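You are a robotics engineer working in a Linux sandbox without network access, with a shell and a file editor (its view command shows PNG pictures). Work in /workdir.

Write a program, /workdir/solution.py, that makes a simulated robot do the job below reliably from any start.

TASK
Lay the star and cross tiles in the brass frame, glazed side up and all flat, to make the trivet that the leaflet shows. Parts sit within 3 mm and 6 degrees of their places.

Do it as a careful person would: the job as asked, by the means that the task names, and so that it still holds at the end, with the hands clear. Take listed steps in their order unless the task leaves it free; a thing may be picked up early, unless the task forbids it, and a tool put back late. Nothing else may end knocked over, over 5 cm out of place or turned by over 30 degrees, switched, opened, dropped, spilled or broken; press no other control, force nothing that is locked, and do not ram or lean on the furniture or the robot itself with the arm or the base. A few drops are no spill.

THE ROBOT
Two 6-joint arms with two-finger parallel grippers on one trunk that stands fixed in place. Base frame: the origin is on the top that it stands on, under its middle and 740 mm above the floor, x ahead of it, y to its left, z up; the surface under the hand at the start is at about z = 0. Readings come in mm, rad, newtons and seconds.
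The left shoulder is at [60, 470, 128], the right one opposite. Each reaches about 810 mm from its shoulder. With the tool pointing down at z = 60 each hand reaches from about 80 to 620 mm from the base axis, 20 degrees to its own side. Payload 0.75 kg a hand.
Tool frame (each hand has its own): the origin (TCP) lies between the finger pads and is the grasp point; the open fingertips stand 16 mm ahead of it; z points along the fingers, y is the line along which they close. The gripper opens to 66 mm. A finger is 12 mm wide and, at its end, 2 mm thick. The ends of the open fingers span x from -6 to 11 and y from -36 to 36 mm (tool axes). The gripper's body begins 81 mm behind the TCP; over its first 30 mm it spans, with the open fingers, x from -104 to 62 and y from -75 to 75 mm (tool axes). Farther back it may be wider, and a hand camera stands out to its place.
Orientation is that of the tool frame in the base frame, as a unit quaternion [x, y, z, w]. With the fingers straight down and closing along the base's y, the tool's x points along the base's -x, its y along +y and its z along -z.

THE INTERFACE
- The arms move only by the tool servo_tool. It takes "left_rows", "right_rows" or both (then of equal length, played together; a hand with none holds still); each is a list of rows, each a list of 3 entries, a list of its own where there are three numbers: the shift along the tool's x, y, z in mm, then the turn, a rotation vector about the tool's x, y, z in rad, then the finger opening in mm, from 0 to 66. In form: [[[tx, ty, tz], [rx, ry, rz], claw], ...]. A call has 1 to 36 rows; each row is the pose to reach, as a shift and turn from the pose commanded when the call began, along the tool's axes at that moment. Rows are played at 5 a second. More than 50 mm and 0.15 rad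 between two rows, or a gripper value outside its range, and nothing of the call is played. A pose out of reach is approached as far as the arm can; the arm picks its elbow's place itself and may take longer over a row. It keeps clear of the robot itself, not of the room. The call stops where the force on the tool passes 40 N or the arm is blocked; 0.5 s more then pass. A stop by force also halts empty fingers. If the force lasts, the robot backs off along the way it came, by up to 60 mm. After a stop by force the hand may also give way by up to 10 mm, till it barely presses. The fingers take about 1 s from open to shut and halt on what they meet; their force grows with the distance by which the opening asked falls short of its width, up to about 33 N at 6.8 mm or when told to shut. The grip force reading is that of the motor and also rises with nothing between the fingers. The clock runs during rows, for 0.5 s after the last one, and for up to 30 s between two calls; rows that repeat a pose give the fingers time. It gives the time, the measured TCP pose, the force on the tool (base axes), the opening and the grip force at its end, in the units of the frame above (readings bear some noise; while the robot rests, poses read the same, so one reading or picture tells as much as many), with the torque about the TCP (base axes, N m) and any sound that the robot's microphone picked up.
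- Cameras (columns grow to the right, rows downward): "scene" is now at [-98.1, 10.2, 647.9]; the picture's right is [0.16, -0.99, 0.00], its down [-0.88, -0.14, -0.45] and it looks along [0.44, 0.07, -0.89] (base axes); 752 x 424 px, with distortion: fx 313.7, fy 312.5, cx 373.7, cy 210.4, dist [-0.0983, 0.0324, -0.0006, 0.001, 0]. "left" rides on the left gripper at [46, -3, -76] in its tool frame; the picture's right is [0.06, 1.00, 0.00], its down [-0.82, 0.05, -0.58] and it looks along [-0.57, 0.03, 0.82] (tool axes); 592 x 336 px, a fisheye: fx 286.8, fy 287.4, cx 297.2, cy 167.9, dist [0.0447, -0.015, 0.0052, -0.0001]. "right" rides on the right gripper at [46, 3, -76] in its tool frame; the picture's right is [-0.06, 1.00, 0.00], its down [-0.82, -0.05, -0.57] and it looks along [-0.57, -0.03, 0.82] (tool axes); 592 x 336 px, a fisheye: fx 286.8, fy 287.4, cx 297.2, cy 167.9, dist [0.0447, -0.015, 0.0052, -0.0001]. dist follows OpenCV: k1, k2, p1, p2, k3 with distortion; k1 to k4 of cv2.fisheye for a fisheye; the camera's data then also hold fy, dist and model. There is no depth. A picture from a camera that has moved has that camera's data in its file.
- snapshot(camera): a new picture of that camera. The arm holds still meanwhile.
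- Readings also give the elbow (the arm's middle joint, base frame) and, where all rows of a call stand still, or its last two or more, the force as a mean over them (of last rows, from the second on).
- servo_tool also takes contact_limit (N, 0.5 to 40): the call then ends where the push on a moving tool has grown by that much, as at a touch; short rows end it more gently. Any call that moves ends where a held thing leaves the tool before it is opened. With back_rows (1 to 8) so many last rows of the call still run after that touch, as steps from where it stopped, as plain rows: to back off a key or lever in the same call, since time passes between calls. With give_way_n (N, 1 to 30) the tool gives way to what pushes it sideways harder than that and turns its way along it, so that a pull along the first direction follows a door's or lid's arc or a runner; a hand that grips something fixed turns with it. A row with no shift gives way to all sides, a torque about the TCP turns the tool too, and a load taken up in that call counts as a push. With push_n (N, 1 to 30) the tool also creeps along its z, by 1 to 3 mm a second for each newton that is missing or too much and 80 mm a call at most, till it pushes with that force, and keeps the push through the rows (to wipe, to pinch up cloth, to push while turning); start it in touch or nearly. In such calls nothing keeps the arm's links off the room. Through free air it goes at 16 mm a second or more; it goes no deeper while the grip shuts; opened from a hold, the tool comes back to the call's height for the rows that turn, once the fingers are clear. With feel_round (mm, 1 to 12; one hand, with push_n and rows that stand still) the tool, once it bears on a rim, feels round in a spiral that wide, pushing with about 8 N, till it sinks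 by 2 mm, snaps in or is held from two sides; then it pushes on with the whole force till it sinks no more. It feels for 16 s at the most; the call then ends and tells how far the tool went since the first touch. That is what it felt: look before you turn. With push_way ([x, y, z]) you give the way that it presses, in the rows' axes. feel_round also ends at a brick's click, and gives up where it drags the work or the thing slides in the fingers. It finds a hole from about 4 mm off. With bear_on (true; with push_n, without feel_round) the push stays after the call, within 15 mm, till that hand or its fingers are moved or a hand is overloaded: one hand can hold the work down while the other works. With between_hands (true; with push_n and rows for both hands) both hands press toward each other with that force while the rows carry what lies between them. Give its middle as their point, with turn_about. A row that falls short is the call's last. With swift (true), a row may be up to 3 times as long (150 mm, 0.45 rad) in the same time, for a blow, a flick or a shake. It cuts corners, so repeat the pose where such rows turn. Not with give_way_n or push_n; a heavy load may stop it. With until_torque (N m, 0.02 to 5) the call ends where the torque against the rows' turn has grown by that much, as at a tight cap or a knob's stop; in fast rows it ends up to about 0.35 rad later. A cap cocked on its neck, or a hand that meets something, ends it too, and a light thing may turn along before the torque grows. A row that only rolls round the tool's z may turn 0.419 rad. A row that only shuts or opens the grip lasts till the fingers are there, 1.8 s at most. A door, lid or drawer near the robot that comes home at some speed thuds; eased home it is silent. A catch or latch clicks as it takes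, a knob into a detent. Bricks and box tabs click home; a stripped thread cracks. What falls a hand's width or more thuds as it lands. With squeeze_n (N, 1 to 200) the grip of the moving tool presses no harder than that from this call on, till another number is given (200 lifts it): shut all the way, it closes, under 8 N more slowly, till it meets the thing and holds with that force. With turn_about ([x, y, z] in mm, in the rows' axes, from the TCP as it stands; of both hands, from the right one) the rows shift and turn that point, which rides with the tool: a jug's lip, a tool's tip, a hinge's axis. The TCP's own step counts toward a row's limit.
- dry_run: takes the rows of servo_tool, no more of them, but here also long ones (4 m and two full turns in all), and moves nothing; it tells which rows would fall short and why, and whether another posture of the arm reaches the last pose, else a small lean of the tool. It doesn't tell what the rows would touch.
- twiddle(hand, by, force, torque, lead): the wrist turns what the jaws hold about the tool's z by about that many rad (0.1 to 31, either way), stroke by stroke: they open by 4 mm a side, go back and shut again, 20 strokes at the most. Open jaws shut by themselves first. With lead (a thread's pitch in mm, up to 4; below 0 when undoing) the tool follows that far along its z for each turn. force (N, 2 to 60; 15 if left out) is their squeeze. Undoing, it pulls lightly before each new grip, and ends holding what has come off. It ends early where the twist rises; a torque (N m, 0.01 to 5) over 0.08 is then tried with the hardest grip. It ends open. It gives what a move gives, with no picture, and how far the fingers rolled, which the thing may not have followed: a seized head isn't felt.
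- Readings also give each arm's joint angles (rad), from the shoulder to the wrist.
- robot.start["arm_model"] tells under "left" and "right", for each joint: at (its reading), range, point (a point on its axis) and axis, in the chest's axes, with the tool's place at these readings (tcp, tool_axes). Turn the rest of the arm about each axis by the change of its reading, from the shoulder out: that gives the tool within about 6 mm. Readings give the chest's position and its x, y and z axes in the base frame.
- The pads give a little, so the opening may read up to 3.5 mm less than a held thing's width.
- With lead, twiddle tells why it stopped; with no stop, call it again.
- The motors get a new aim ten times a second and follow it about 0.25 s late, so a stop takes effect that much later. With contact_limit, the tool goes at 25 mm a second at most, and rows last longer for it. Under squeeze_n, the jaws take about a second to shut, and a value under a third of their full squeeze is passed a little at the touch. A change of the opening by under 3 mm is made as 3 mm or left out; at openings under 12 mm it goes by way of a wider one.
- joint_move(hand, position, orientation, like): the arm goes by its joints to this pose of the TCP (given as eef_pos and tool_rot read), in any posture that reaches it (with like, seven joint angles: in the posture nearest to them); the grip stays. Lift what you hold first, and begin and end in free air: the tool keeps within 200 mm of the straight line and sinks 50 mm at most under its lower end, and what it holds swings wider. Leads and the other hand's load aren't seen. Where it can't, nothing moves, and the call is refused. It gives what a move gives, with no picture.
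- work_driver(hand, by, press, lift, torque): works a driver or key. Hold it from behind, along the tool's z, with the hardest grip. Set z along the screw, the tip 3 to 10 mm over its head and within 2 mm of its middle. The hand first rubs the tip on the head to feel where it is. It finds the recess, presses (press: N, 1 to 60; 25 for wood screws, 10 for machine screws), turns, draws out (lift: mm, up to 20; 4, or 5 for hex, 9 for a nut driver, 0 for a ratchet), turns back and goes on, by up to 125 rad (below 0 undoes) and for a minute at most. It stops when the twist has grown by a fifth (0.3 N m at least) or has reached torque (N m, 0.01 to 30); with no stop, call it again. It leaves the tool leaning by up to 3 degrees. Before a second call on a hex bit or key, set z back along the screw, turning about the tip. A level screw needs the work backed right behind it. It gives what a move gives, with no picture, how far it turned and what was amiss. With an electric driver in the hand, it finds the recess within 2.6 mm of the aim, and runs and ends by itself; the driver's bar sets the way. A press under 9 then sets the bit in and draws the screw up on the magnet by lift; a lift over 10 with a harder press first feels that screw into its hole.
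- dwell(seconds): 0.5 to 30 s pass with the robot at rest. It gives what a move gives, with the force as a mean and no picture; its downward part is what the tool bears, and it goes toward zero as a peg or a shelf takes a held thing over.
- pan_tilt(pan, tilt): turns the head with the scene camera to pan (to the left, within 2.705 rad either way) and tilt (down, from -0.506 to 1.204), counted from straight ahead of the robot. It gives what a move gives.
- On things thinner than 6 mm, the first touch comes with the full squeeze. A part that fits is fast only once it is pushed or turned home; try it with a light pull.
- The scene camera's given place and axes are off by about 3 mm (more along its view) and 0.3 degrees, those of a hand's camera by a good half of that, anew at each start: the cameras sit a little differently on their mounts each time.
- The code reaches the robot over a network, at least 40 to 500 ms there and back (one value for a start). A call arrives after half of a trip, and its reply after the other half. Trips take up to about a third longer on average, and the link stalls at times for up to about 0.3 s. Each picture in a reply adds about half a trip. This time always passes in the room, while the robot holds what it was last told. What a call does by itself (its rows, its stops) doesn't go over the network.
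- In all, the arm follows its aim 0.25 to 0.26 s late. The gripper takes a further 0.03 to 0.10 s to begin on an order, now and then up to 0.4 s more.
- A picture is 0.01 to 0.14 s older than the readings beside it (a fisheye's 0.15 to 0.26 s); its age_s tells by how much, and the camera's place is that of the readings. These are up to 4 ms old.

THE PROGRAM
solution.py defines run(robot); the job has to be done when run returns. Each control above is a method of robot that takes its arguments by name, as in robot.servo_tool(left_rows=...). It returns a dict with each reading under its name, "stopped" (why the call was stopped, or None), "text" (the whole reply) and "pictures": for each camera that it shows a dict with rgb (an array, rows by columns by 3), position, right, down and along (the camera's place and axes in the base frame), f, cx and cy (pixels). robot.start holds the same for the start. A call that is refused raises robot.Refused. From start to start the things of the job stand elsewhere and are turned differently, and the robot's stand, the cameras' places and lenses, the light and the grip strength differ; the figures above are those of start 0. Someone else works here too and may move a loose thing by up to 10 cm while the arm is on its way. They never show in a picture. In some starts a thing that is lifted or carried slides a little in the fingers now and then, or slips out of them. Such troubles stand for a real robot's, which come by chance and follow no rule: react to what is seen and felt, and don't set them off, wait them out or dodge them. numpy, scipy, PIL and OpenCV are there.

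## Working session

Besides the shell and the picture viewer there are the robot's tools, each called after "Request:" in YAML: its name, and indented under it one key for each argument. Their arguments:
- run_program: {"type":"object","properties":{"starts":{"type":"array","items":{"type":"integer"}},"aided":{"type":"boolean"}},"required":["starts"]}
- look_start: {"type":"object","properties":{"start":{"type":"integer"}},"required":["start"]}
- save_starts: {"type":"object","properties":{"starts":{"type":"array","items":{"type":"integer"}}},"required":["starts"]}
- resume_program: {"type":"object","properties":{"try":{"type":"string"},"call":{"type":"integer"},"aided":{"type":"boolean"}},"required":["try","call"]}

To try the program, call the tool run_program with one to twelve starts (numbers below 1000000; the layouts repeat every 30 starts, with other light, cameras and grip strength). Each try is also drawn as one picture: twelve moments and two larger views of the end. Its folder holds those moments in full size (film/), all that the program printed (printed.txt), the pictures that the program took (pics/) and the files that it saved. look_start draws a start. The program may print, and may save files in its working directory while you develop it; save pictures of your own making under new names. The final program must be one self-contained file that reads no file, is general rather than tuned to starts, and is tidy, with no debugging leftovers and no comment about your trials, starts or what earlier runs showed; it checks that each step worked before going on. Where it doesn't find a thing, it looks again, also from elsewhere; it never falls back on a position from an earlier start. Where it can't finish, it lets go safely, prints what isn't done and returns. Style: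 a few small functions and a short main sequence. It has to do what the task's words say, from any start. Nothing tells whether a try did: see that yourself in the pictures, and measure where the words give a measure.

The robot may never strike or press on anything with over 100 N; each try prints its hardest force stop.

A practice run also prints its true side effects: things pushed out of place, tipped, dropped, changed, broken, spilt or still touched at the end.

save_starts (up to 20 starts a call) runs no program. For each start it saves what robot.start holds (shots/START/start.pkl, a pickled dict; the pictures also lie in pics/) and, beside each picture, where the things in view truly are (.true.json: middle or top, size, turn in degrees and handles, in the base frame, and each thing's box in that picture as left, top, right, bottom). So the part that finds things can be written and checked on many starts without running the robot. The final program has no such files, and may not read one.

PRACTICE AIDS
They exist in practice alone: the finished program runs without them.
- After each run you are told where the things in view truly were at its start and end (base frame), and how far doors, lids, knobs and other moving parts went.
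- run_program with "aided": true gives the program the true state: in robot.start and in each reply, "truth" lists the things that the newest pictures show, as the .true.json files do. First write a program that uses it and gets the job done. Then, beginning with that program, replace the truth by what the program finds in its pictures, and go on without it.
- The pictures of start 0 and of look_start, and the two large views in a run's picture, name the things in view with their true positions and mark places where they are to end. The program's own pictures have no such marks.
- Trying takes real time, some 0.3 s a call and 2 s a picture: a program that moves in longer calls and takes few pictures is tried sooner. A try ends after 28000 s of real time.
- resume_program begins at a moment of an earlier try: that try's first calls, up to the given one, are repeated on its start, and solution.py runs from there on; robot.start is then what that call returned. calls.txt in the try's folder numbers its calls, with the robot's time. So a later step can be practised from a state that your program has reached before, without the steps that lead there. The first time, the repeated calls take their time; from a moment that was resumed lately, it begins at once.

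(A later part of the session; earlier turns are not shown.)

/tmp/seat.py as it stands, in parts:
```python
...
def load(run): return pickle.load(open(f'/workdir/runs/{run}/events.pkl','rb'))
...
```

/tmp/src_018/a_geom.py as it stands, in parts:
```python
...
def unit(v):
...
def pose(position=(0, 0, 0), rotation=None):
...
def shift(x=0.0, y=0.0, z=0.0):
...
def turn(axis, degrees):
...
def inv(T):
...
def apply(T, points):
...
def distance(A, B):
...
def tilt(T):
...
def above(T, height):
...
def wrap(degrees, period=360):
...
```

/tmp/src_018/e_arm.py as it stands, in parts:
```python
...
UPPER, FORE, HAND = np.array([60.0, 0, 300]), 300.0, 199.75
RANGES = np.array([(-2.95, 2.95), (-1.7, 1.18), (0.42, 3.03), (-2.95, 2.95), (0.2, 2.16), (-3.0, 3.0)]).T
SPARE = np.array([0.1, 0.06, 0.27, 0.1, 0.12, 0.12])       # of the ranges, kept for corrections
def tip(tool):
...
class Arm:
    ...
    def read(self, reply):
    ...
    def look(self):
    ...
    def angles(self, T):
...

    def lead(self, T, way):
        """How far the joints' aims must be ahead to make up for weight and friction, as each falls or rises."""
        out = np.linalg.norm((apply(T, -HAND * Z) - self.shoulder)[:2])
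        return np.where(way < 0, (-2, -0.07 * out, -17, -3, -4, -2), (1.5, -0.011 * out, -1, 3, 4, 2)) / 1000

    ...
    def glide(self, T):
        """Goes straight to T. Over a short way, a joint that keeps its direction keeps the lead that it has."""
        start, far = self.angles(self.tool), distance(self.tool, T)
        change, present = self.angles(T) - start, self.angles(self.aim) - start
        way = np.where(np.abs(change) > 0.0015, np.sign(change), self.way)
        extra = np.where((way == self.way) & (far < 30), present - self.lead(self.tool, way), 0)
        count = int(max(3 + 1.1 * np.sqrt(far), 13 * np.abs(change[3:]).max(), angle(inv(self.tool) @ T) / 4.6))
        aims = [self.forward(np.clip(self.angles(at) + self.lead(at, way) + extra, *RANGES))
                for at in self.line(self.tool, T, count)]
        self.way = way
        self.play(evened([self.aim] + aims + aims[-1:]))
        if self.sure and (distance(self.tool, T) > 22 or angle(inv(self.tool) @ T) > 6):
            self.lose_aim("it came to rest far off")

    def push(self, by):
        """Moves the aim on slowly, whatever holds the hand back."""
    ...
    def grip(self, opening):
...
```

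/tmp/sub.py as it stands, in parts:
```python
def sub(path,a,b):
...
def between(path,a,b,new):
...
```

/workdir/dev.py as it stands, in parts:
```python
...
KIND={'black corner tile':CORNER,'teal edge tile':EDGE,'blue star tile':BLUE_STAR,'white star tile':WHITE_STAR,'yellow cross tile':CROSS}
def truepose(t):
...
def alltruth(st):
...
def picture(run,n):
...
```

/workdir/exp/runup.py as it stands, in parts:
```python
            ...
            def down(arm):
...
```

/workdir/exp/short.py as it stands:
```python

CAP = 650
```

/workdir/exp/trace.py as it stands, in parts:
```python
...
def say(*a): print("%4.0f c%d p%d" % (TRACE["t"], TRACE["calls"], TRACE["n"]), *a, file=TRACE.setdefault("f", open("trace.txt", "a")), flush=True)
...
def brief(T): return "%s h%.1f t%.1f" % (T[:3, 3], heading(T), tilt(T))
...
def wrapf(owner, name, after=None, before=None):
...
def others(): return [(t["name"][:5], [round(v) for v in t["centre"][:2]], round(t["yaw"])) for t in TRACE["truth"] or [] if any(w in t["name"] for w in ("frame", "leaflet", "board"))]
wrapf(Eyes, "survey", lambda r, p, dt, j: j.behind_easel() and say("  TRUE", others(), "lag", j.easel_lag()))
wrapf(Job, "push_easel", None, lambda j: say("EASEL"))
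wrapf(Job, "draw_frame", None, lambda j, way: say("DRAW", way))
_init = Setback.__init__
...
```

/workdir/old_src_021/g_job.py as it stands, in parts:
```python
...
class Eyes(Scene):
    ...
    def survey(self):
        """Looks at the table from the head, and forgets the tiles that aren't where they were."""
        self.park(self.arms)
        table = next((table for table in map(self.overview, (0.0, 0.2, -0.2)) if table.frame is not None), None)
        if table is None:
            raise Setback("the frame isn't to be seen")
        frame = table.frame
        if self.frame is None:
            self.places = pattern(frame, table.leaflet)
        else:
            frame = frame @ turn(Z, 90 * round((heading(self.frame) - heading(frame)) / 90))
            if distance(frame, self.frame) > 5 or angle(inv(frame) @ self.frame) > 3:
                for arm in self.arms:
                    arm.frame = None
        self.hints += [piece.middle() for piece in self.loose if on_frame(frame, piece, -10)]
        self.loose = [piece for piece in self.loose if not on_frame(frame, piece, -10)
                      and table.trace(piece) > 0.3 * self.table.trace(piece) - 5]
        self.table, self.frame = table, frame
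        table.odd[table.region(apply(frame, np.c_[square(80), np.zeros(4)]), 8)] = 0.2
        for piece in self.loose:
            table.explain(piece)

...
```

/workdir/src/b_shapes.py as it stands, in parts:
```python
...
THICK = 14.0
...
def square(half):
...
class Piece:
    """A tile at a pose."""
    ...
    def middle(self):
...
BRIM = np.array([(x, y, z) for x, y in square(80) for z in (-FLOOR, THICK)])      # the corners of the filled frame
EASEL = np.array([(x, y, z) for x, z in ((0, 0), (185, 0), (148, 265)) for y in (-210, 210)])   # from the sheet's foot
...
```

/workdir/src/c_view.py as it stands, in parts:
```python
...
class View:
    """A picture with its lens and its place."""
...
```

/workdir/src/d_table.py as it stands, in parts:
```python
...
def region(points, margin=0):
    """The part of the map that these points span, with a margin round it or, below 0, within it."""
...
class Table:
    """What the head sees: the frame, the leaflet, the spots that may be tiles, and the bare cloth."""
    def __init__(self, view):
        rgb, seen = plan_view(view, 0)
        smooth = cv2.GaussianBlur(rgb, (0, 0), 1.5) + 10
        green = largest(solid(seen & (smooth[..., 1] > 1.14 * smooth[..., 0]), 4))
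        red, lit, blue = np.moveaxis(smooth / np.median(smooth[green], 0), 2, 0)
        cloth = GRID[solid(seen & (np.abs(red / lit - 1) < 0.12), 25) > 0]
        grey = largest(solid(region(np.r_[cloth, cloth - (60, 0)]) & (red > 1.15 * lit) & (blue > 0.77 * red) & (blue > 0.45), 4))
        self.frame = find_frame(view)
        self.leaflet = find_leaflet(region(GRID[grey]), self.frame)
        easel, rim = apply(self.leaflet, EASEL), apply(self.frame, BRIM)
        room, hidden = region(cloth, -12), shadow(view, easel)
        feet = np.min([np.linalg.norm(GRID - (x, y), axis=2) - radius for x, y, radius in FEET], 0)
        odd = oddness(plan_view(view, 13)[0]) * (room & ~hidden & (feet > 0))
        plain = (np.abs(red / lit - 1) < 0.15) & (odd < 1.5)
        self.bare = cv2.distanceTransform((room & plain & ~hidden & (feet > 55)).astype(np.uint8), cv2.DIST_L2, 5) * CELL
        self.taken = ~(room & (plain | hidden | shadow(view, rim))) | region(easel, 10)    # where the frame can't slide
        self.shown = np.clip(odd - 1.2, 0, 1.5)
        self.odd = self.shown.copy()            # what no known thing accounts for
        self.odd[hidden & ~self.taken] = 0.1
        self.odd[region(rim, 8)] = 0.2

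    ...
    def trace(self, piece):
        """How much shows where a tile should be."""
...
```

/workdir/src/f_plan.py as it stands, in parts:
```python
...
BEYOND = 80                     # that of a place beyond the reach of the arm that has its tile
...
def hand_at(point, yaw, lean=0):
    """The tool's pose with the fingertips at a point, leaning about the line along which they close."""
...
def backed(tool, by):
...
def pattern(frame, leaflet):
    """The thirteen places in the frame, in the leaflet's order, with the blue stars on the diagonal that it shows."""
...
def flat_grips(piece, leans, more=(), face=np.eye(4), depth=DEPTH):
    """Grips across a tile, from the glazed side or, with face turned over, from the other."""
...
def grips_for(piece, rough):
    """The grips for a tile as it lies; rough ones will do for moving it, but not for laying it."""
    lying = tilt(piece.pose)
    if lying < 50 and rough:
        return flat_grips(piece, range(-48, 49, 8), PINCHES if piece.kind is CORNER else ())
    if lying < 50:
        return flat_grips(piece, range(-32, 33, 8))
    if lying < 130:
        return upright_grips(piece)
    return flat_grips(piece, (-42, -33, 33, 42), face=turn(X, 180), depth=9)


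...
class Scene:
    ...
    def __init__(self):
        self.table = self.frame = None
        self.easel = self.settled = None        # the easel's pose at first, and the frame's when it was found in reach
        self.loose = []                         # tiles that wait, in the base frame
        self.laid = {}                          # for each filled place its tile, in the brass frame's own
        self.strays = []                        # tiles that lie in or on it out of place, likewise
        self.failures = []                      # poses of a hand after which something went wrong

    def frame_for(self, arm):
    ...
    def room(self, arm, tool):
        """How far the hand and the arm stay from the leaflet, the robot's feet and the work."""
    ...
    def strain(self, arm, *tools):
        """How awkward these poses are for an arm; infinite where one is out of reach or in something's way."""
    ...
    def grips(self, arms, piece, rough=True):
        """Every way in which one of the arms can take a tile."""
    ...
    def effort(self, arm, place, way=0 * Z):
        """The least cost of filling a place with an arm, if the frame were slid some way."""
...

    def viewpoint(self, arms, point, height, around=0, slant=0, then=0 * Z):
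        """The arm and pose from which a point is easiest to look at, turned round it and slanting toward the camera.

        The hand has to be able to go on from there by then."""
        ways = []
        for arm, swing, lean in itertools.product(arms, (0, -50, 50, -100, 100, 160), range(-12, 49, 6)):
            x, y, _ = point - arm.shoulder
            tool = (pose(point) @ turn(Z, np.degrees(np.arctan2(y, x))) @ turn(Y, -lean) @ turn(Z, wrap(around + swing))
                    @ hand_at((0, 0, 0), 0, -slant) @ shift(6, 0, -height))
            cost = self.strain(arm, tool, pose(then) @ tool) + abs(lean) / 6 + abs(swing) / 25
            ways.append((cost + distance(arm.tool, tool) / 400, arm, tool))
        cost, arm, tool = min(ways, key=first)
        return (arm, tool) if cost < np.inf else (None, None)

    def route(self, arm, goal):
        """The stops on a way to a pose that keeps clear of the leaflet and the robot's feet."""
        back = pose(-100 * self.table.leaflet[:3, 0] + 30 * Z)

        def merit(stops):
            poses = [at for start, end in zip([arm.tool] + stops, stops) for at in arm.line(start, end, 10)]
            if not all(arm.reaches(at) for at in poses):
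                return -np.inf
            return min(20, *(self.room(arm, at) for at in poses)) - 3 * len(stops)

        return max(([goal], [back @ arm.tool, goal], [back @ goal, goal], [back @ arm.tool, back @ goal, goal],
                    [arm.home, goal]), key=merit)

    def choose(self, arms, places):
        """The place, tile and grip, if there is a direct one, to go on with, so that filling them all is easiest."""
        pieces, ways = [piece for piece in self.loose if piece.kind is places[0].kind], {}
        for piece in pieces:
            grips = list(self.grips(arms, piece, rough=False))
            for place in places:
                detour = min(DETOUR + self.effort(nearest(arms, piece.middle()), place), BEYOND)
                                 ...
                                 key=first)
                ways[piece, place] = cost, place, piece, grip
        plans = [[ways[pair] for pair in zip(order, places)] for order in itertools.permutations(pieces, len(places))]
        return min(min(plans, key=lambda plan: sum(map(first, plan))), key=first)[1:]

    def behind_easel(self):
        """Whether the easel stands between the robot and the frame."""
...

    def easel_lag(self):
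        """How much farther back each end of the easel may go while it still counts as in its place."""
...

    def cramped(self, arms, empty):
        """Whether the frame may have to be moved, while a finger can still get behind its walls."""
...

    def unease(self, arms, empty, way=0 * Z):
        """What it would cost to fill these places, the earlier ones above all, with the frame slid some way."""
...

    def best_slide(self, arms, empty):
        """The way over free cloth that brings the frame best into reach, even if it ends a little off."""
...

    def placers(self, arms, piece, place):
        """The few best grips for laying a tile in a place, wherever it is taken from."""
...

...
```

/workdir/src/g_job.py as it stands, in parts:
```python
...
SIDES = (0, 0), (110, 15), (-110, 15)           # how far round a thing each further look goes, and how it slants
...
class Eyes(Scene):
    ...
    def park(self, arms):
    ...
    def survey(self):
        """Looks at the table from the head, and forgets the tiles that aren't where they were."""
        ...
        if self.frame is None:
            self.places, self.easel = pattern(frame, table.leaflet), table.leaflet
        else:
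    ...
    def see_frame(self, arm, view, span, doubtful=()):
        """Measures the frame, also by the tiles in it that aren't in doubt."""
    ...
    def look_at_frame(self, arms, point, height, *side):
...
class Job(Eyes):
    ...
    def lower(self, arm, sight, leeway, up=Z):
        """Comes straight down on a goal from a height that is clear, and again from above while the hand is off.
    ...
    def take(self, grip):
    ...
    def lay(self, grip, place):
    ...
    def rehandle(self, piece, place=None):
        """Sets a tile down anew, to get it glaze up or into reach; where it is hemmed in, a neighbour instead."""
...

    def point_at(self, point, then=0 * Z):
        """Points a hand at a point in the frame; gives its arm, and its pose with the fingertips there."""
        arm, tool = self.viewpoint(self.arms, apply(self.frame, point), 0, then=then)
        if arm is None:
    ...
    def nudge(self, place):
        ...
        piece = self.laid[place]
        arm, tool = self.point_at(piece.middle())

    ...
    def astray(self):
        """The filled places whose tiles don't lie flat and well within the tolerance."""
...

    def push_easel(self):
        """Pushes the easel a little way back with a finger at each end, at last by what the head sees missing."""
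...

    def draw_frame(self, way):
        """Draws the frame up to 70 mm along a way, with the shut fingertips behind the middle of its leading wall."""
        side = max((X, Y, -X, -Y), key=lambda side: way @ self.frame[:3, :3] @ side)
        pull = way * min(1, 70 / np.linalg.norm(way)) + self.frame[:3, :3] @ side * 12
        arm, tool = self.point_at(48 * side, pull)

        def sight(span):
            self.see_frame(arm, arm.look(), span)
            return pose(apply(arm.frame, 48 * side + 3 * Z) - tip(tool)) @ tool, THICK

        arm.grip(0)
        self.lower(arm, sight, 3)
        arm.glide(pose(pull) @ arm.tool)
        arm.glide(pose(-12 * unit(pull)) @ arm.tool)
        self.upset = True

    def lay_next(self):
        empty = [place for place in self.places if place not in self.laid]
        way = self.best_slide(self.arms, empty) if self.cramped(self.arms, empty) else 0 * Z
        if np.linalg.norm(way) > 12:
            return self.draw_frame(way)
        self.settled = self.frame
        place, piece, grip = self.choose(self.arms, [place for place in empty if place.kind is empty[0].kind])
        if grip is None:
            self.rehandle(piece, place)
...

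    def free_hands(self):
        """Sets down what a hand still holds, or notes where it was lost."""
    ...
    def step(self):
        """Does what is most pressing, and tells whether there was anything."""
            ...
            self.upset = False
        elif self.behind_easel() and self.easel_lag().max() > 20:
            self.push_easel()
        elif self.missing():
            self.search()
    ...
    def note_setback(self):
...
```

```bash
cd /workdir && export OMP_NUM_THREADS=1 OPENBLAS_NUM_THREADS=1
cat > /tmp/r8.py <<'E'
exec(open('/workdir/dev.py').read())
class R: pass
np.set_printoptions(precision=0)
def grips_for(piece, rough): return flat_grips(piece, range(-40, 41, 8))
for st,heads in ((12,(7,)),(27,(-19,-5))):
    r=R(); r.start=pickle.load(open(f'shots/{st}/start.pkl','rb'))
    j=Job(r); j.table=Table(View(picture(f'018_start{st}',1))); j.frame=j.table.frame; j.places=pattern(j.frame,j.table.leaflet)
    j.loose=[Piece(KIND[x['name']],truepose(x)) for x in alltruth(st) if x['name'] in KIND]
    for h in heads:
      for y in ((-30,) if st==12 else (-20,10)):
        for x in (470,485,500,515,537):
            j.frame=shift(x,y,9)@turn(Z,h)
            print(st,h,x,y,*[' '.join('%2d'%c if c<99 else ' -' for c in [j.effort(a,p) for p in j.places])+' |' for a in j.arms],round(j.unease(j.arms,j.places)))
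print([p.pose[:2,3].round().tolist() for p in j.places])
E
python3 /tmp/r8.py
```

```text
12 7 470 -30  9  5  -  -  3  - 16 16  9 33  - 17 21 |  -  -  2  7 13  9  3  - 34 10  5 33 20 | 172
12 7 485 -30  9  3 19  -  5 13  -  - 10 47 35 18 21 |  - 12  2  9 14  7  3  - 21 10  5 33 19 | 236
12 7 500 -30 13  3 20  -  6 10  -  -  9 47 32 18 31 |  - 11  2 10 18  7  4  - 22 18  6 34 21 | 261
12 7 515 -30 24  3 18  -  6 11  -  - 17  - 33 30 31 |  - 11  2 10  -  8  6  - 31 18  7 47 21 | 321
12 7 537 -30  -  4  -  -  9 10  -  - 18  - 46 33 46 |  - 12  3 13  -  8  9  - 32 22  9  - 22 | 518
27 -19 470 -20 13  3  -  -  9  8  -  -  9 50 32 23 21 | 12  -  2  2  7  -  1  8 18  4  3 18 11 | 146
27 -19 485 -20 13  3 13  - 10  9  -  -  9  - 32 31 22 | 18 16  1  3 11 12  2 10 18  8  3 30 11 | 167
27 -19 500 -20 14  3 13  - 10  9  -  - 10  - 32 32 23 |  - 11  2  4 11 10  2 10 21  9  3 30 11 | 176
27 -19 515 -20 22  4 20  - 11 10  -  - 13  - 33 33 31 |  - 10  2  6 16  8  3 15 21  9  8 30 18 | 230
27 -19 537 -20 23  5  -  - 12 16  -  - 18  - 47 47 33 |  - 11  2  9 17  8  4 16 30 17  8 46 19 | 283
27 -19 470 10  6  1 10  -  6  6 17  -  3 32 18 17 11 | 19  -  7  4 11  -  2 10 31  9  6 31  - | 201
27 -19 485 10  7  1  8  -  6  7  -  -  4 47 18 18 12 |  -  -  -  5 12  -  3 10 33  9  9 32  - | 433
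27 -19 500 10  7  1  8  -  7  7  -  -  6  - 18 18 18 |  - 20  5  6 16 15  3 15 47 17  9 46  - | 231
27 -19 515 10 11  2  9  -  7  7  -  -  8  - 19 30 18 |  - 20  4  8  - 12  4 16 49 18 10 46 35 | 220
27 -19 537 10 12  3 18  -  8 10  -  -  9  - 30 30 30 |  - 20  3  9  - 11  6  - 49 30 17  - 34 | 314
27 -5 470 -20 14  4  -  -  4  9 21  - 10 49  - 18 32 |  -  -  1  3  7 10  2 10 14  8  3 18  9 | 148
27 -5 485 -20  -  3 20  -  6  9  -  - 10 49 49 18 33 |  - 12  1  4 11  8  2 15 14  9  3 30  9 | 352
27 -5 500 -20  -  3 20  -  9  9  -  - 10  - 35 30 33 |  -  8  1  6 12  6  3  - 18  9  3 30 17 | 446
27 -5 515 -20  -  3 21  -  9 10  -  - 11  - 35 33 33 |  -  7  2  6 17  6  4  - 18 18  4 33 17 | 463
27 -5 537 -20  -  5 22  - 14 10  -  - 18  - 36 35 34 |  - 11  2 11  -  7  6  - 18 18  9 47 18 | 510
27 -5 470 10  6  2 10  -  3  7 12  -  4 31 21  9 14 |  -  -  3  6 12  -  3 16 47  9  6 31 20 | 138
27 -5 485 10  7  1 10  -  3  7 16  -  4 32 21 12 18 |  - 17  2  8 16 11  3  - 33 17  9 33 20 | 221
27 -5 500 10  8  2 11  -  6  7  -  -  5 46 20 18 19 |  - 13  2 12  -  8  5  - 32 18  8 46 20 | 247
27 -5 515 10  8  2 11  -  6  7  -  -  8 47 21 19 19 |  - 12  2 12  -  8  6  - 32 18  9 47 30 | 268
27 -5 537 10 12  3 12  -  9  8  -  -  9  - 31 30 30 |  - 18  3 22  - 10  9  - 32 30  9  - 30 | 344
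[[56.0, 56.0], [-56.0, 56.0], [-56.0, -56.0], [56.0, -56.0], [-0.0, 56.0], [-56.0, -0.0], [0.0, -56.0], [56.0, -0.0], [-33.0, 33.0], [33.0, -33.0], [-33.0, -33.0], [33.0, 33.0], [0.0, 0.0]]
```

```bash
cd /workdir && export OMP_NUM_THREADS=1 OPENBLAS_NUM_THREADS=1 && cat > /tmp/e3.py <<'E'
exec(open('/workdir/exp/sub.py').read())
G='g_job.py'; F='f_plan.py'
between(G,'    def push_easel','    def lay_next','''    def draw_frame(self, way):
        """Draws the frame up to 70 mm along a way, with the shut fingertips behind the middle of its leading wall."""
        side = max((X, Y, -X, -Y), key=lambda side: way @ self.frame[:3, :3] @ side)
        way = way * min(1, 70 / np.linalg.norm(way))
        arm, tool = self.point_at(48 * side, way + 15 * unit(way))

        def sight(span):
            self.see_frame(arm, arm.look(), span)
            return pose(apply(arm.frame, 48 * side + 2 * Z) - tip(tool)) @ tool, THICK

        arm.grip(0)
        self.lower(arm, sight, 3)
        arm.push(-PRESS * Z)
        goal = arm.frame[:3, 3] + way
        for _ in range(9):
            rest = (goal - arm.frame[:3, 3]) @ unit(way)
            if rest < 3 or apply(inv(arm.frame), tip(arm.tool)) @ side > 72:
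                break
            arm.push(min(15, rest) * unit(way))
            sight(17)
        arm.push(-15 * unit(way))
        self.upset = True

''')
sub(G,'''        elif self.behind_easel() and self.easel_lag().max() > 20:
            self.push_easel()
''','')
sub(G,'''self.places, self.easel = pattern(frame, table.leaflet), table.leaflet''','''self.places = pattern(frame, table.leaflet)''')
sub(F,'''        self.easel = self.settled = None        # the easel's pose at first, and the frame's when it was found in reach
''','''        self.settled = None                     # the frame's pose when it was last found to be in reach
''')
between(F,'    def easel_lag','    def cramped','')
between(F,'ENDS = ','\nGrip = ','')
sub(F,'range(-32, 33, 8)','range(-40, 41, 8)')
between(F,'    def viewpoint','    def route','''    def viewpoint(self, arms, point, height, around=0, slant=0, then=0 * Z):
        """The arm and pose from which a point is easiest to look at, turned round it and slanting toward the camera.

        The hand has to be able to go on from there by then. It may lean toward its shoulder, or to either side of that."""
        ways, leans = [], [(lean, 0) for lean in range(-12, 49, 6)] + list(itertools.product((18, 30, 42), (-45, 45)))
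        for arm, swing, (lean, veer) in itertools.product(arms, (0, -50, 50, -100, 100, 160), leans):
            x, y, _ = point - arm.shoulder
            tool = (pose(point) @ turn(Z, np.degrees(np.arctan2(y, x)) + veer) @ turn(Y, -lean)
                    @ turn(Z, wrap(around + swing - veer)) @ hand_at((0, 0, 0), 0, -slant) @ shift(6, 0, -height))
            cost = self.strain(arm, tool, pose(then) @ tool) + abs(lean) / 6 + abs(swing) / 25
            ways.append((cost + distance(arm.tool, tool) / 400, arm, tool))
        cost, arm, tool = min(ways, key=first)
        return (arm, tool) if cost < np.inf else (None, None)

''')
sub('d_table.py','region(np.r_[cloth, cloth - (60, 0)])','region(cloth)')
A='e_arm.py'
sub(A,'''    def lead(self''','''    def drawn_in(self, T):
        """The pose, moved toward the shoulder where the outstretched arm would fall short of it."""
        x, y, z = apply(T, -HAND * Z) - self.shoulder
        return pose(np.array([x, y, 0]) * min(0, np.sqrt((STRETCH ** 2 - z ** 2) / (x ** 2 + y ** 2)) - 1)) @ T

    def lead(self''')
sub(A,'''        start, far = self.angles(self.tool), distance(self.tool, T)
''','''        T = self.drawn_in(T)
        start, far = self.angles(self.tool), distance(self.tool, T)
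''')
sub(A,'''RANGES = ''','''STRETCH = 600.0                 # how far the wrist gets from the shoulder
RANGES = ''')
s=open('/workdir/exp/trace.py').read()
s=s.replace(', "lag", j.easel_lag()','').replace('wrapf(Job, "push_easel", None, lambda j: say("EASEL"))\n','')
open('/workdir/exp/trace.py','w').write(s)
open('/workdir/exp/hook.py','w').write('''
CAP = 420
PRESS = 8
def _run(robot):
    global PRESS
    j = Job(robot); j.survey()
    far = j.frame[0, 3] > 580
    for PRESS, dx in zip((8, 14, 4), (-70, -50, -30) if far else (-25, -20, -15)):
      try:
        say("PRESS", PRESS)
        j.draw_frame(dx * X)
      except Setback:
        j.note_setback()
      j.free_hands(); j.survey()
''')
E
python3 /tmp/e3.py; python3 build.py exp/trace.py exp/hook.py; python3 lint.py | head -3
cat > /tmp/r9.py <<'E'
exec(open('/workdir/dev.py').read())
class R: pass
np.set_printoptions(precision=0)
for st,xs in ((12,((537,-25),(512,-20),(492,-15),(537,-70))),(27,((645,-70),(575,-50),(525,-30),(500,-30)))):
    r=R(); r.start=pickle.load(open(f'shots/{st}/start.pkl','rb'))
    j=Job(r); j.table=Table(View(picture(f'018_start{st}',1)))
    for x,dx in xs:
        fr=shift(x-j.table.frame[0,3])@j.table.frame
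        for a in j.arms:
            arm,tool=j.viewpoint([a],apply(fr,-48*X),0,then=(dx-15)*X)
            print(st,x,dx,a.name,arm and ('lean %.0f'%(180-tilt(tool)),'dir %.0f'%np.degrees(np.arctan2(tool[1,2],tool[0,2])),'cam %.0f'%np.degrees(np.arctan2(-tool[1,0],-tool[0,0])),[round(j.room(arm,t)) for t in (tool,backed(tool,60),shift(dx-15)@tool)]))
E
python3 /tmp/r9.py
```

```text
1728 lines
undefined set()
attrs set()
unused ['__getattr__']
12 537 -25 left ('lean 24', 'dir -50', 'cam 3', [24, 45, 21])
12 537 -25 right ('lean 18', 'dir 90', 'cam 44', [20, 35, 23])
12 512 -20 left ('lean 30', 'dir -96', 'cam -47', [22, 74, 21])
12 512 -20 right ('lean 18', 'dir 92', 'cam 46', [20, 43, 20])
12 492 -15 left ('lean 30', 'dir -98', 'cam -3', [29, 79, 23])
12 492 -15 right ('lean 18', 'dir 93', 'cam -1', [23, 40, 18])
12 537 -70 left None
12 537 -70 right None
27 645 -70 left ('lean 42', 'dir -41', 'cam -41', [16, 53, 16])
27 645 -70 right ('lean 36', 'dir 41', 'cam 41', [49, 70, 28])
27 575 -50 left ('lean 24', 'dir -45', 'cam -45', [13, 32, 17])
27 575 -50 right ('lean 24', 'dir 45', 'cam 97', [35, 55, 30])
27 525 -30 left ('lean 30', 'dir -93', 'cam -99', [36, 66, 36])
27 525 -30 right ('lean 18', 'dir 93', 'cam 47', [42, 61, 28])
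27 500 -30 left ('lean 30', 'dir -95', 'cam -1', [29, 65, 20])
27 500 -30 right ('lean 18', 'dir 95', 'cam 0', [40, 59, 23])
```

Request:
run_program:
  starts: [12,27]
  aided: true

```text
start 12: the program ran to its end; ended at 243 s after 101 calls; force stops 0; side effects: none; picture: runs/025_start12/film.png
truly, at the start (base frame, mm): brass trivet frame middle [537.0, -32.0, 10.0], turned -83.0 degrees; black corner tile middle [465.0, -413.0, 16.0], turned -159.0 degrees; teal edge tile middle [441.0, -326.0, 16.0], turned 120.0 degrees; blue star tile middle [612.0, -419.0, 16.0], turned -164.0 degrees; black corner tile middle [419.0, 147.0, 7.0], turned 145.0 degrees; teal edge tile middle [630.0, 246.0, 16.0], turned -122.0 degrees; white star tile middle [608.0, -303.0, 16.0], turned 96.0 degrees; black corner tile middle [523.0, -252.0, 16.0], turned 140.0 degrees; teal edge tile middle [437.0, -167.0, 12.0], turned -84.0 degrees; blue star tile middle [678.0, 120.0, 13.0], turned 14.0 degrees; black corner tile middle [586.0, 118.0, 16.0], turned -102.0 degrees; teal edge tile middle [435.0, 380.0, 11.0], turned 13.0 degrees; white star tile middle [616.0, 386.0, 14.0], turned 27.0 degrees; yellow cross tile middle [609.0, -206.0, 16.0], turned 99.0 degrees; trivet leaflet middle [270.0, -35.0, 133.0], turned 91.0 degrees; brown felt board middle [556.0, -302.0, 5.0], turned 89.0 degrees
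truly, at the end (base frame, mm): brass trivet frame middle [477.0, -55.0, 10.0], turned -78.0 degrees; black corner tile middle [465.0, -413.0, 16.0], turned -159.0 degrees; teal edge tile middle [441.0, -326.0, 16.0], turned 120.0 degrees; blue star tile middle [612.0, -419.0, 16.0], turned -164.0 degrees; black corner tile middle [419.0, 147.0, 7.0], turned 145.0 degrees; teal edge tile middle [630.0, 246.0, 16.0], turned -122.0 degrees; white star tile middle [608.0, -303.0, 16.0], turned 96.0 degrees; black corner tile middle [523.0, -252.0, 16.0], turned 140.0 degrees; teal edge tile middle [434.0, -169.0, 11.0], turned -63.0 degrees; blue star tile middle [678.0, 120.0, 13.0], turned 14.0 degrees; black corner tile middle [586.0, 118.0, 16.0], turned -102.0 degrees; teal edge tile middle [435.0, 380.0, 11.0], turned 13.0 degrees; white star tile middle [616.0, 386.0, 14.0], turned 27.0 degrees; yellow cross tile middle [609.0, -206.0, 16.0], turned 99.0 degrees; brown felt board middle [556.0, -302.0, 5.0], turned 89.0 degrees

start 27: the program ran to its end; ended at 319 s after 135 calls; force stops 0; side effects: none; picture: runs/025_start27/film.png
truly, at the start (base frame, mm): brass trivet frame middle [645.0, -21.0, 10.0], turned -19.0 degrees; black corner tile middle [446.0, -232.0, 13.0], turned -8.0 degrees; teal edge tile middle [506.0, -306.0, 16.0], turned 159.0 degrees; blue star tile middle [644.0, -444.0, 16.0], turned -92.0 degrees; black corner tile middle [543.0, 179.0, 16.0], turned -98.0 degrees; teal edge tile middle [423.0, 264.0, 16.0], turned -75.0 degrees; white star tile middle [433.0, -411.0, 16.0], turned -131.0 degrees; black corner tile middle [429.0, -303.0, 0.0], turned 80.0 degrees; teal edge tile middle [495.0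, -165.0, 16.0], turned 65.0 degrees; blue star tile middle [633.0, 138.0, 16.0], turned 155.0 degrees; black corner tile middle [416.0, 188.0, 16.0], turned -119.0 degrees; teal edge tile middle [619.0, 239.0, 16.0], turned 154.0 degrees; white star tile middle [607.0, 332.0, 16.0], turned 111.0 degrees; yellow cross tile middle [674.0, -342.0, 13.0], turned -73.0 degrees; trivet leaflet middle [268.0, 20.0, 133.0], turned 91.0 degrees; brown felt board middle [553.0, -306.0, 5.0], turned 82.0 degrees
truly, at the end (base frame, mm): brass trivet frame middle [538.0, -28.0, 10.0], turned -31.0 degrees; black corner tile middle [446.0, -232.0, 13.0], turned -8.0 degrees; teal edge tile middle [506.0, -306.0, 16.0], turned 159.0 degrees; blue star tile middle [644.0, -444.0, 16.0], turned -92.0 degrees; black corner tile middle [543.0, 179.0, 16.0], turned -98.0 degrees; teal edge tile middle [423.0, 264.0, 16.0], turned -75.0 degrees; white star tile middle [433.0, -411.0, 16.0], turned -131.0 degrees; black corner tile middle [429.0, -303.0, 0.0], turned 80.0 degrees; teal edge tile middle [495.0, -165.0, 16.0], turned 65.0 degrees; blue star tile middle [633.0, 138.0, 16.0], turned 155.0 degrees; black corner tile middle [416.0, 188.0, 16.0], turned -119.0 degrees; teal edge tile middle [619.0, 239.0, 16.0], turned 154.0 degrees; white star tile middle [607.0, 332.0, 16.0], turned 111.0 degrees; yellow cross tile middle [674.0, -342.0, 13.0], turned -73.0 degrees; brown felt board middle [553.0, -306.0, 5.0], turned 82.0 degrees; red felt board middle [555.0, 235.0, 5.0], turned 90.0 degrees
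```

```bash
cd /workdir && for s in 12 27; do echo == $s; awk '/PRESS|DRAW|SETBACK|TRUE/{print} /push/{print; getline; if($0~/reloc/)print}' runs/025_start$s/trace.txt | sed -E "s/^ *[0-9]+ c[0-9]+ p[0-9]+ +//; s/reloc frame share/   sh/; s/ len [0-9]+//; s/, \('brown.*//; s/ [0-9.]+s$//" | tr -s ' ' | paste -sd' ' | sed 's/push/\npush/g; s/PRESS/\nPRESS/g' | cut -c1-170; done
```

```text
== 12
TRUE [('brass', [537, -32], -83) 
PRESS 8 DRAW [-25. -0. -0.] 
push [-0. -0. -8.] moved [1.1 1.2 0.1] F [ 0.2 -1.9 14. ] 
push [-15. -0. -0.] moved [-7.6 -3.6 0.2] F [13.3 9. 7.8]  sh 0.54 moved [-0.3 -0.3 0.1] [-0. 0. 0.] 
push [-15. -0. -0.] moved [-5.3 -4.7 0.1] F [18.4 10.4 6.7]  sh 0.58 moved [-5.8 -2.4 0.1] [ 0.1 -0.1 1.1] 
push [-15. -0. -0.] moved [-9.2 -5.5 -0. ] F [18. 7.3 6.6]  sh 0.57 moved [-9.6 -3.3 -0.1] [-0. -0.1 0.8] 
push [-9.5 -0. -0. ] moved [-5.6 -2.3 0.1] F [18.5 6.6 7.7]  sh 0.58 moved [-5.8 -1.9 0.2] [0. 0.1 0.1] 
push [-3.7 -0. -0. ] moved [-2.6 -1. 0.1] F [18.9 6.8 7.8]  sh 0.56 moved [-2.6 -0.8 0.1] [0.1 0. 0.1] 
push [15. 0. 0.] moved [-1.7 0. -0.4] F [-1.5 -8.3 9.9] TRUE [('brass', [511, -41], -81) 
PRESS 14 DRAW [-20. -0. -0.] 
push [ -0. -0. -14.] moved [ 2.2 2.7 -1.1] F [-3.6 -4.2 15. ] 
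push [-15. -0. -0.] moved [-7.9 -4.3 0.1] F [13.5 7.3 10.2]  sh 0.62 moved [-0.2 -0.4 0.2] [-0. 0. 0.1] 
push [-15. -0. -0.] moved [-4.9 -4.2 0.1] F [18.1 9.5 8.5]  sh 0.71 moved [-5.5 -2.2 0.2] [0. 0.1 0.8] 
push [-14.3 -0. -0. ] moved [-8.9 -5. 0.2] F [18.1 8.3 9. ]  sh 0.79 moved [-9.3 -3.6 0.2] [0. 0. 0.4] 
push [-5. -0. -0.] moved [-1.6 -0.7 0.2] F [21.2 9.2 8.7]  sh 0.62 moved [-1.7 -0.6 0.2] [-0. 0. 0.] 
push [-3.3 -0. -0. ] moved [-3.2 -1.3 -0.1] F [20.2 7.8 9. ]  sh 0.63 moved [-3.2 -0.8 -0.2] [ 0.1 -0.1 0.1] 
push [15. 0. 0.] moved [-1.1 -0.5 -0.4] F [ 0.9 -6.4 14.2] TRUE [('brass', [491, -49], -79) 
PRESS 4 DRAW [-15. -0. -0.] 
push [-0. -0. -4.] moved [ 0. 0.3 -1.3] F [-1.3 -2.7 6.7] 
push [-14.9 -0. -0. ] moved [-5. -2.7 0.3] F [16.1 10.3 5.6]  sh 0.63 moved [-1.1 -0.4 0.4] [ 0. -0.1 0.2] 
push [-13.7 -0. -0. ] moved [-6.9 -5.1 0.1] F [17.1 8.7 4. ]  sh 0.73 moved [-7.5 -3.3 0.2] [-0.1 0. 0.7] 
push [-6.3 -0. -0. ] moved [-4. -2.2 -0.2] F [17.2 7.5 4.5]  sh 0.71 moved [-4.2 -1.5 -0.2] [0.1 0.1 0.2] 
push [15. 0. 0.] moved [-1.7 -0.6 0.2] F [ 0.3 -6.3 6.8] TRUE [('brass', [477, -55], -78)
== 27
TRUE [('brass', [645, -21], -19) 
PRESS 8 DRAW [-70. -0. -0.] 
push [-0. -0. -8.] moved [ 0.6 0.7 -0.1] F [-0.4 -0.5 4.5] 
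push [-15. -0. -0.] moved [-5.9 -5.8 0.3] F [16.8 9.4 4.7]  sh 0.45 moved [-0.2 -0.2 0.5] [-0.4 -0.2 0.1] 
push [-15. -0. -0.] moved [-7. -9.1 1.2] F [18. 9.7 3.8]  sh 0.51 moved [-3.1 -0.6 0.4] [-0.1 -0.1 0.8] 
push [-15. -0. -0.] moved [-7.2 -6.2 1.7] F [18.5 8.7 4.9]  sh 0.54 moved [-4. -0.7 0.2] [-0. -0. 0.8] 
push [-15. -0. -0.] moved [-10.7 -4.4 1. ] F [19.5 6.9 3.2]  sh 0.58 moved [-9. -1.3 -0. ] [0. 0.1 0.9] 
push [-15. -0. -0.] moved [-9.9 -2.8 1.5] F [18.7 6.3 5.5]  sh 0.59 moved [-7.8 -1. 0.3] [0.3 0.1 0. ] 
push [-15. -0. -0.] moved [-11. -3. 1.5] F [17.9 2.8 6.1]  sh 0.63 moved [-8.9 0.5 -0.2] [0.8 0.9 0.3] 
push [-15. -0. -0.] moved [-5.6 -7.7 0.3] F [20.3 2.1 6.4]  sh 0.62 moved [-2.4 0.1 0.3] [-0. 0. -0.7] 
push [-15. -0. -0.] moved [-12.6 -1.4 0.3] F [20.4 1.3 6.6]  sh 0.57 moved [-8.2 -0.6 0.3] [-0.4 -0.4 -3.7] 
push [15. 0. 0.] moved [ 0.7 3.8 -0.7] F [ 5.1 -9.6 7.4] TRUE [('brass', [601, -28], -21) 
PRESS 14 DRAW [-50. -0. -0.] 
push [ -0. -0. -14.] moved [ 1.7 2. -0.1] F [3.9 5.1 6.9] 
push [-15. -0. -0.] moved [-9.4 -3.9 0.2] F [11.4 8.5 2.8]  sh 0.44 moved [0.1 0.2 0.1] [-0.5 -0.2 0. ] 
push [-15. -0. -0.] moved [-4.8 -8.3 1.7] F [15.3 8.2 1.6]  sh 0.47 moved [-0.1 -0.1 0.5] [ 0.1 0.1 -0. ] 
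push [-15. -0. -0.] moved [-5.7 -6.6 2.3] F [17.4 7.1 2.7]  sh 0.48 moved [-1.1 0.2 0.2] [-0.1 0. 0.3] 
push [-15. -0. -0.] moved [-9.3 -5.6 2. ] F [14.9 2.3 3.4]  sh 0.52 moved [-5.8 -0.4 0.4] [ 0. -0.1 0.6] 
push [-15. -0. -0.] moved [-4.8 -8.1 0.3] F [16.3 2.9 3.4]  sh 0.54 moved [-1.3 0.2 0.5] [ 0.1 0.3 -0.3] 
push [-15. -0. -0.] moved [-12.6 -3.6 -0.1] F [17.5 0.8 4.3]  sh 0.53 moved [-8.3 1.3 -0.2] [ 0.5 0.7 -2.5] 
push [-15. -0. -0.] moved [-14. 1.4 -0. ] F [15.7 -2. 3.3]  sh 0.55 moved [-8.7 1.3 0.5] [ 0.1 -0.2 -4.4] 
push [-15. -0. -0.] moved [-67.8 40.4 -2.7] F [2. 2.1 0.1]  sh 0.43 moved [-8.9 -0.6 0.9] [ 1.6 -0.3 -3.1] 
push [15. 0. 0.] moved [12.9 -2.7 1.6] F [-3.3 -4.2 0.2] TRUE [('brass', [567, -27], -31) 
PRESS 4 DRAW [-30. -0. -0.] 
push [-0. -0. -4.] moved [ 0.8 1.3 -0.2] F [ 1.6 1.9 12.1] 
push [-15. -0. -0.] moved [-10.1 -3.7 0. ] F [7.8 4.7 8.8]  sh 0.49 moved [ 0.1 0.1 -0.1] [-0.4 0.3 -0.1] 
push [-15. -0. -0.] moved [-6.7 -6.1 0.2] F [11.6 6.1 8.2]  sh 0.45 moved [0.2 0. 0.7] [-0. -0.3 -0. ] 
push [-15. -0. -0.] moved [-3.7 -6.2 0.3] F [17. 8. 6.9]  sh 0.46 moved [0.3 0.3 0.6] [ 0. -0. 0.2] 
push [-15. -0. -0.] moved [-6.8 -7.1 0. ] F [18.6 5.9 5.2]  sh 0.49 moved [-3.2 -0.6 0.3] [-0. 0. 0.4] 
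push [-15. -0. -0.] moved [-9.4 -3.9 0.9] F [18.6 5.5 5.5]  sh 0.52 moved [-7.1 -0. 0.2] [0. 0.1 0.7] 
push [-15. -0. -0.] moved [-9.8 -2.1 0.9] F [19. 3.6 6.2]  sh 0.51 moved [-7.8 -0.2 -0.1] [-0.1 0. -0.1] 
push [-12.3 -0. -0. ] moved [-9.1 -0.7 1. ] F [20.7 4.9 6.1]  sh 0.53 moved [-7.2 0. 0.1] [ 0.2 0. -0.6] 
push [-5.1 -0. -0. ] moved [-3.8 -1. 0.5] F [20.1 4.3 7.5]  sh 0.52 moved [-2.5 -0.3 0.1] [-0.1 -0. -0.4] 
push [15. 0. 0.] moved [-1.4 -0.7 0. ] F [ 0.1 -16.3 13.5] TRUE [('brass', [538, -28], -31)
```

```bash
cd /workdir && export OMP_NUM_THREADS=1 OPENBLAS_NUM_THREADS=1
cat > /tmp/e4.py <<'E'
exec(open('/workdir/exp/sub.py').read())
G='g_job.py'; F='f_plan.py'
between(G,'    def draw_frame','    def free_hands','''    def draw_frame(self, arm, way):
        """Draws the frame a short way with the shut fingertips in its leading corner, bearing down against climbing."""
        spot = max(np.c_[square(38), (2, 2, 2, 2)], key=lambda spot: way @ self.frame[:3, :3] @ spot)
        _, tool = self.point_at([arm], spot, way + 25 * unit(way))

        def sight(span):
            self.see_frame(arm, arm.look(), span)
            return pose(apply(arm.frame, spot) - tip(tool)) @ tool, THICK + 4

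        arm.grip(0)
        self.lower(arm, sight, 3)
        arm.push(-8 * Z)
        goal = arm.frame[:3, 3] + way
        for _ in range(10):
            rest = (goal - arm.frame[:3, 3]) @ unit(way)
            if rest < 2 or np.abs(apply(inv(arm.frame), tip(arm.tool))[:2]).max() > 72:
                break
            arm.push(min(15, rest + 2) * unit(way))
            sight(17)
        arm.push(-15 * unit(way))
        self.free_hands()
        self.survey()

    def settle_frame(self, empty):
        """Brings the frame to where the arms can fill it best, and tells whether it had to go anywhere."""
        goal = self.frame[:3, 3] + self.best_slide(self.arms, empty)
        for count in range(10):
            arm, way = self.next_draw(self.arms, goal)
            if arm is None:
                break
            self.draw_frame(arm, way)
        return count > 0

    def lay_next(self):
        empty = [place for place in self.places if place not in self.laid]
        plan = self.plan(self.arms, [place for place in empty if place.kind is empty[0].kind])
        cramped, (_, place, piece, grip) = self.cramped(self.arms, plan), plan[0]
        blind = [arm for arm in self.arms if arm.frame is None and (cramped or grip and grip.arm is arm)]
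        if blind:
            self.look_at_frame(blind, 0 * Z, 110)
        elif cramped and self.settle_frame(empty):
            return
        elif grip is None:
            self.rehandle(piece, place)
        else:
            self.take(grip)
            self.lay(grip, place)

''')
sub(G,'''def point_at(self, point, then=0 * Z):''','''def point_at(self, arms, point, then=0 * Z):''')
sub(G,'''self.viewpoint(self.arms, apply(self.frame, point), 0, then=then)''','''self.viewpoint(arms, apply(self.frame, point), 0, then=then)''')
sub(G,'self.point_at(piece.middle())','self.point_at(self.arms, piece.middle())')
sub(F,'''        self.settled = None                     # the frame's pose when it was last found to be in reach
''','')
sub(F,'''    def choose(self, arms, places):
        """The place, tile and grip, if there is a direct one, to go on with, so that filling them all is easiest."""''',
'''    def plan(self, arms, places):
        """The easiest way to fill these places: for each, the easiest first, a cost, it, a tile and a grip or None."""''')
between(F,'        return min(min(plans','    def unease','''        return sorted(min(plans, key=lambda plan: sum(map(first, plan))), key=first)

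    def cramped(self, arms, plan):
        """Whether the frame has to be moved for a plan, and still can be. Behind the easel, tiles can't change hands."""
        cost, place = plan[-1][:2]
        behind = self.table.leaflet[0, 0] < 0
        return cost >= BEYOND and place.kind.folds == 1 and (behind or min(self.effort(arm, place) for arm in arms) > cost)

''')
between(F,'    def best_slide','    def placers','''    def swept(self, way):
        """How much the frame would run into on a way."""
        rim = apply(self.frame, BRIM)
        return self.table.taken[region(np.r_[rim, rim + way])].sum()

    def best_slide(self, arms, empty):
        """The way over free cloth that brings the frame best into reach, even if it ends a little off."""
        ways = []
        for aside in (0, -15, 15, -30, 30):
            line = [np.array([ahead, aside, 0.0]) for ahead in range(-220, 101, 10)]
            costs = [self.unease(arms, empty, way) + area / 4 + np.linalg.norm(way) / 20 if area < 200 else 5000
                     for way, area in zip(line, map(self.swept, line))]
            ways += zip(np.convolve(costs, (0.1, 0.8, 0.1), "valid"), line[1:-1])
        return min(ways, key=first)[1]

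    def next_draw(self, arms, goal):
        """The arm and way that bring the frame nearer to a goal. An arm is stiff only along the line to its shoulder."""
        ways = [(np.inf, None, None)]
        for arm in arms:
            line = unit((arm.shoulder - self.frame[:3, 3]) * (1, 1, 0))
            far = np.clip((goal - self.frame[:3, 3]) @ line, -45, 45)
            ways += [(self.swept(far * line) / 4 - abs(far), arm, far * line)] * int(abs(far) > 6)
        return min(ways, key=first)[1:]

''')
s=open('/workdir/exp/trace.py').read()
s=s.replace('j.behind_easel()','j.table.leaflet[0, 0] < 0').replace('lambda j, way: say("DRAW", way))','''lambda j, arm, way: say("DRAW", arm.name, way))
wrapf(Scene, "best_slide", lambda r, p, dt, j, arms, empty: say("SLIDE", r, "unease %.0f -> %.0f" % (j.unease(arms, empty), j.unease(arms, empty, r)), [brief(j.frame_for(a)) for a in arms]))
wrapf(Scene, "plan", lambda r, p, dt, j, *a: say("  PLAN", [(round(c), j.places.index(q), g and g.arm.name[0]) for c, q, _, g in r]))''')
open('/workdir/exp/trace.py','w').write(s)
open('/workdir/exp/short.py','w').write('\nCAP = 3400\n')
E
python3 /tmp/e4.py; python3 build.py exp/trace.py exp/short.py; python3 lint.py | head -3
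cat > /tmp/r7.py <<'E'
exec(open('/workdir/dev.py').read())
class R: pass
np.set_printoptions(precision=0)
for st in (12,27):
    r=R(); r.start=pickle.load(open(f'shots/{st}/start.pkl','rb'))
    j=Job(r); j.table=Table(View(picture(f'018_start{st}',1))); j.frame=shift(8)@j.table.frame; j.places=pattern(j.frame,j.table.leaflet)
    j.loose=[Piece(KIND[x['name']],truepose(x)) for x in alltruth(st) if x['name'] in KIND]
    plan=j.plan(j.arms,j.places[:4]); print([round(p[0]) for p in plan],j.cramped(j.arms,plan))
    t=time.time(); way=j.best_slide(j.arms,j.places); print(st,way,time.time()-t)
    print(*[' '.join('%2d'%c if c<99 else ' -' for c in [j.effort(a,p,way) for p in j.places])+' |' for a in j.arms])
    goal=j.frame[:3,3]+way
    for k in range(10):
        arm,way=j.next_draw(j.arms,goal)
        if arm is None: break
        spot = max(np.c_[square(38), (2, 2, 2, 2)], key=lambda spot: way @ j.frame[:3, :3] @ spot)
        a, tool = j.viewpoint([arm], apply(j.frame, spot), 0, then=way+25*unit(way))
        print('  ',arm.name,way,j.swept(way),a and (tip(tool),round(180-tilt(tool)),[round(j.room(arm,t)) for t in (tool,backed(tool,60),above(tool,32),pose(way+25*unit(way))@tool)]))
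        j.frame=pose(way)@j.frame
    print([(p.kind.name[:4],len(list(j.grips(j.arms,p,False))),len(list(j.grips(j.arms,p))),sum(j.viewpoint(j.arms,p.middle(),70,*s)[0] is not None for s in SIDES)) for p in j.loose])
E
python3 /tmp/r7.py
```

```text
1736 lines
undefined set()
attrs set()
unused ['__getattr__']
[6, 11, 16, 80] True
12 [-70.  15.   0.] 32.030975341796875
 6  2  -  -  3  - 12 15  6 30 47  9 19 |  -  -  4  9 20 10  4  - 50 12  6 48 33 |
   left [-31.  33.   0.] 24 (array([490.,   3.,  10.]), 18, [42, 59, 46, 33])
   right [-27. -29.   0.] 53 (array([470., -44.,  10.]), 18, [23, 42, 26, 20])
   left [-10.  12.   0.] 53 (array([431.,   7.,  11.]), 18, [50, 77, 62, 28])
[('corn', 30, 266, 3), ('edge', 23, 23, 3), ('blue', 44, 47, 3), ('corn', 13, 125, 3), ('edge', 5, 5, 3), ('whit', 31, 34, 3), ('corn', 30, 218, 3), ('edge', 24, 24, 3), ('blue', 0, 2, 3), ('corn', 4, 42, 3), ('edge', 37, 38, 3), ('whit', 40, 43, 3), ('cros', 11, 13, 3)]
[14, 44, 80, 80] True
27 [-170.   15.    0.] 38.96298146247864
 9  1 11  -  8  7  -  -  5 47 20 19 19 | 18  -  3  3 11  -  2 10 30  8  4 30 22 |
   right [-36. -28.   0.] 0 (array([590., -45.,   8.]), 30, [41, 84, 72, 41])
   left [-33.  31.   0.] 0 (array([579.,   6.,   7.]), 36, [28, 50, 32, 30])
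   right [-34. -30.   0.] 0 (array([521., -42.,   9.]), 18, [52, 66, 56, 32])
   left [-31.  33.   0.] 0 (array([513.,   8.,   9.]), 24, [19, 38, 23, 24])
   right [-14. -14.   0.] 0 (array([462., -41.,  11.]), 6, [30, 39, 34, 30])
   left [-22.  25.   0.] 13 (array([468.,  27.,  10.]), 18, [35, 51, 37, 32])
[('corn', 34, 217, 3), ('edge', 35, 36, 3), ('blue', 32, 36, 3), ('corn', 20, 140, 3), ('edge', 35, 35, 3), ('whit', 75, 81, 3), ('corn', 34, 214, 3), ('edge', 23, 23, 3), ('blue', 7, 9, 3), ('corn', 13, 155, 3), ('edge', 3, 3, 3), ('whit', 38, 41, 3), ('cros', 9, 11, 3)]
```

```bash
cd /workdir && export OMP_NUM_THREADS=1 OPENBLAS_NUM_THREADS=1 && cat > /tmp/e5.py <<'E'
exec(open('/workdir/exp/sub.py').read())
G='g_job.py'
between(G,'    def note_setback',None,'''    def note_setback(self):
        self.failures += [] if self.bound_for is None else [self.bound_for]
        self.bound_for, self.upset = None, True
        for arm in self.arms:
            arm.frame = None

    def undone(self):
        faults = {"not laid": [place for place in self.places if place not in self.laid], "not seated well": self.astray(),
                  "not checked": self.unchecked, "lying on the frame": self.strays}
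        counts = collections.Counter(f"{piece.kind.name} {fault}" for fault, pieces in faults.items() for piece in pieces)
        return [f"{count} x {fault}" for fault, count in counts.items()] if self.places else ["the frame wasn't found"]


def run(robot):
    job, setbacks = Job(robot), collections.Counter()
    for _ in range(140):
        try:
            if not job.step():
                break
        except (Setback, robot.Refused) as setback:
            setbacks[str(setback)] += 1
            job.note_setback()
    try:
        job.free_hands()
        job.park(job.arms)
    except (Setback, robot.Refused) as setback:
        print("The hands may not be clear:", setback)
    for setback, count in setbacks.items():
        print(f"Looked again {count} x because {setback}.")
    print("Not done: " + "; ".join(job.undone()) if job.undone() else "The trivet is laid.")
''')
E
python3 /tmp/e5.py; python3 build.py exp/trace.py exp/short.py; python3 lint.py | head -3
```

```text
1738 lines
undefined set()
attrs set()
unused ['__getattr__']
```

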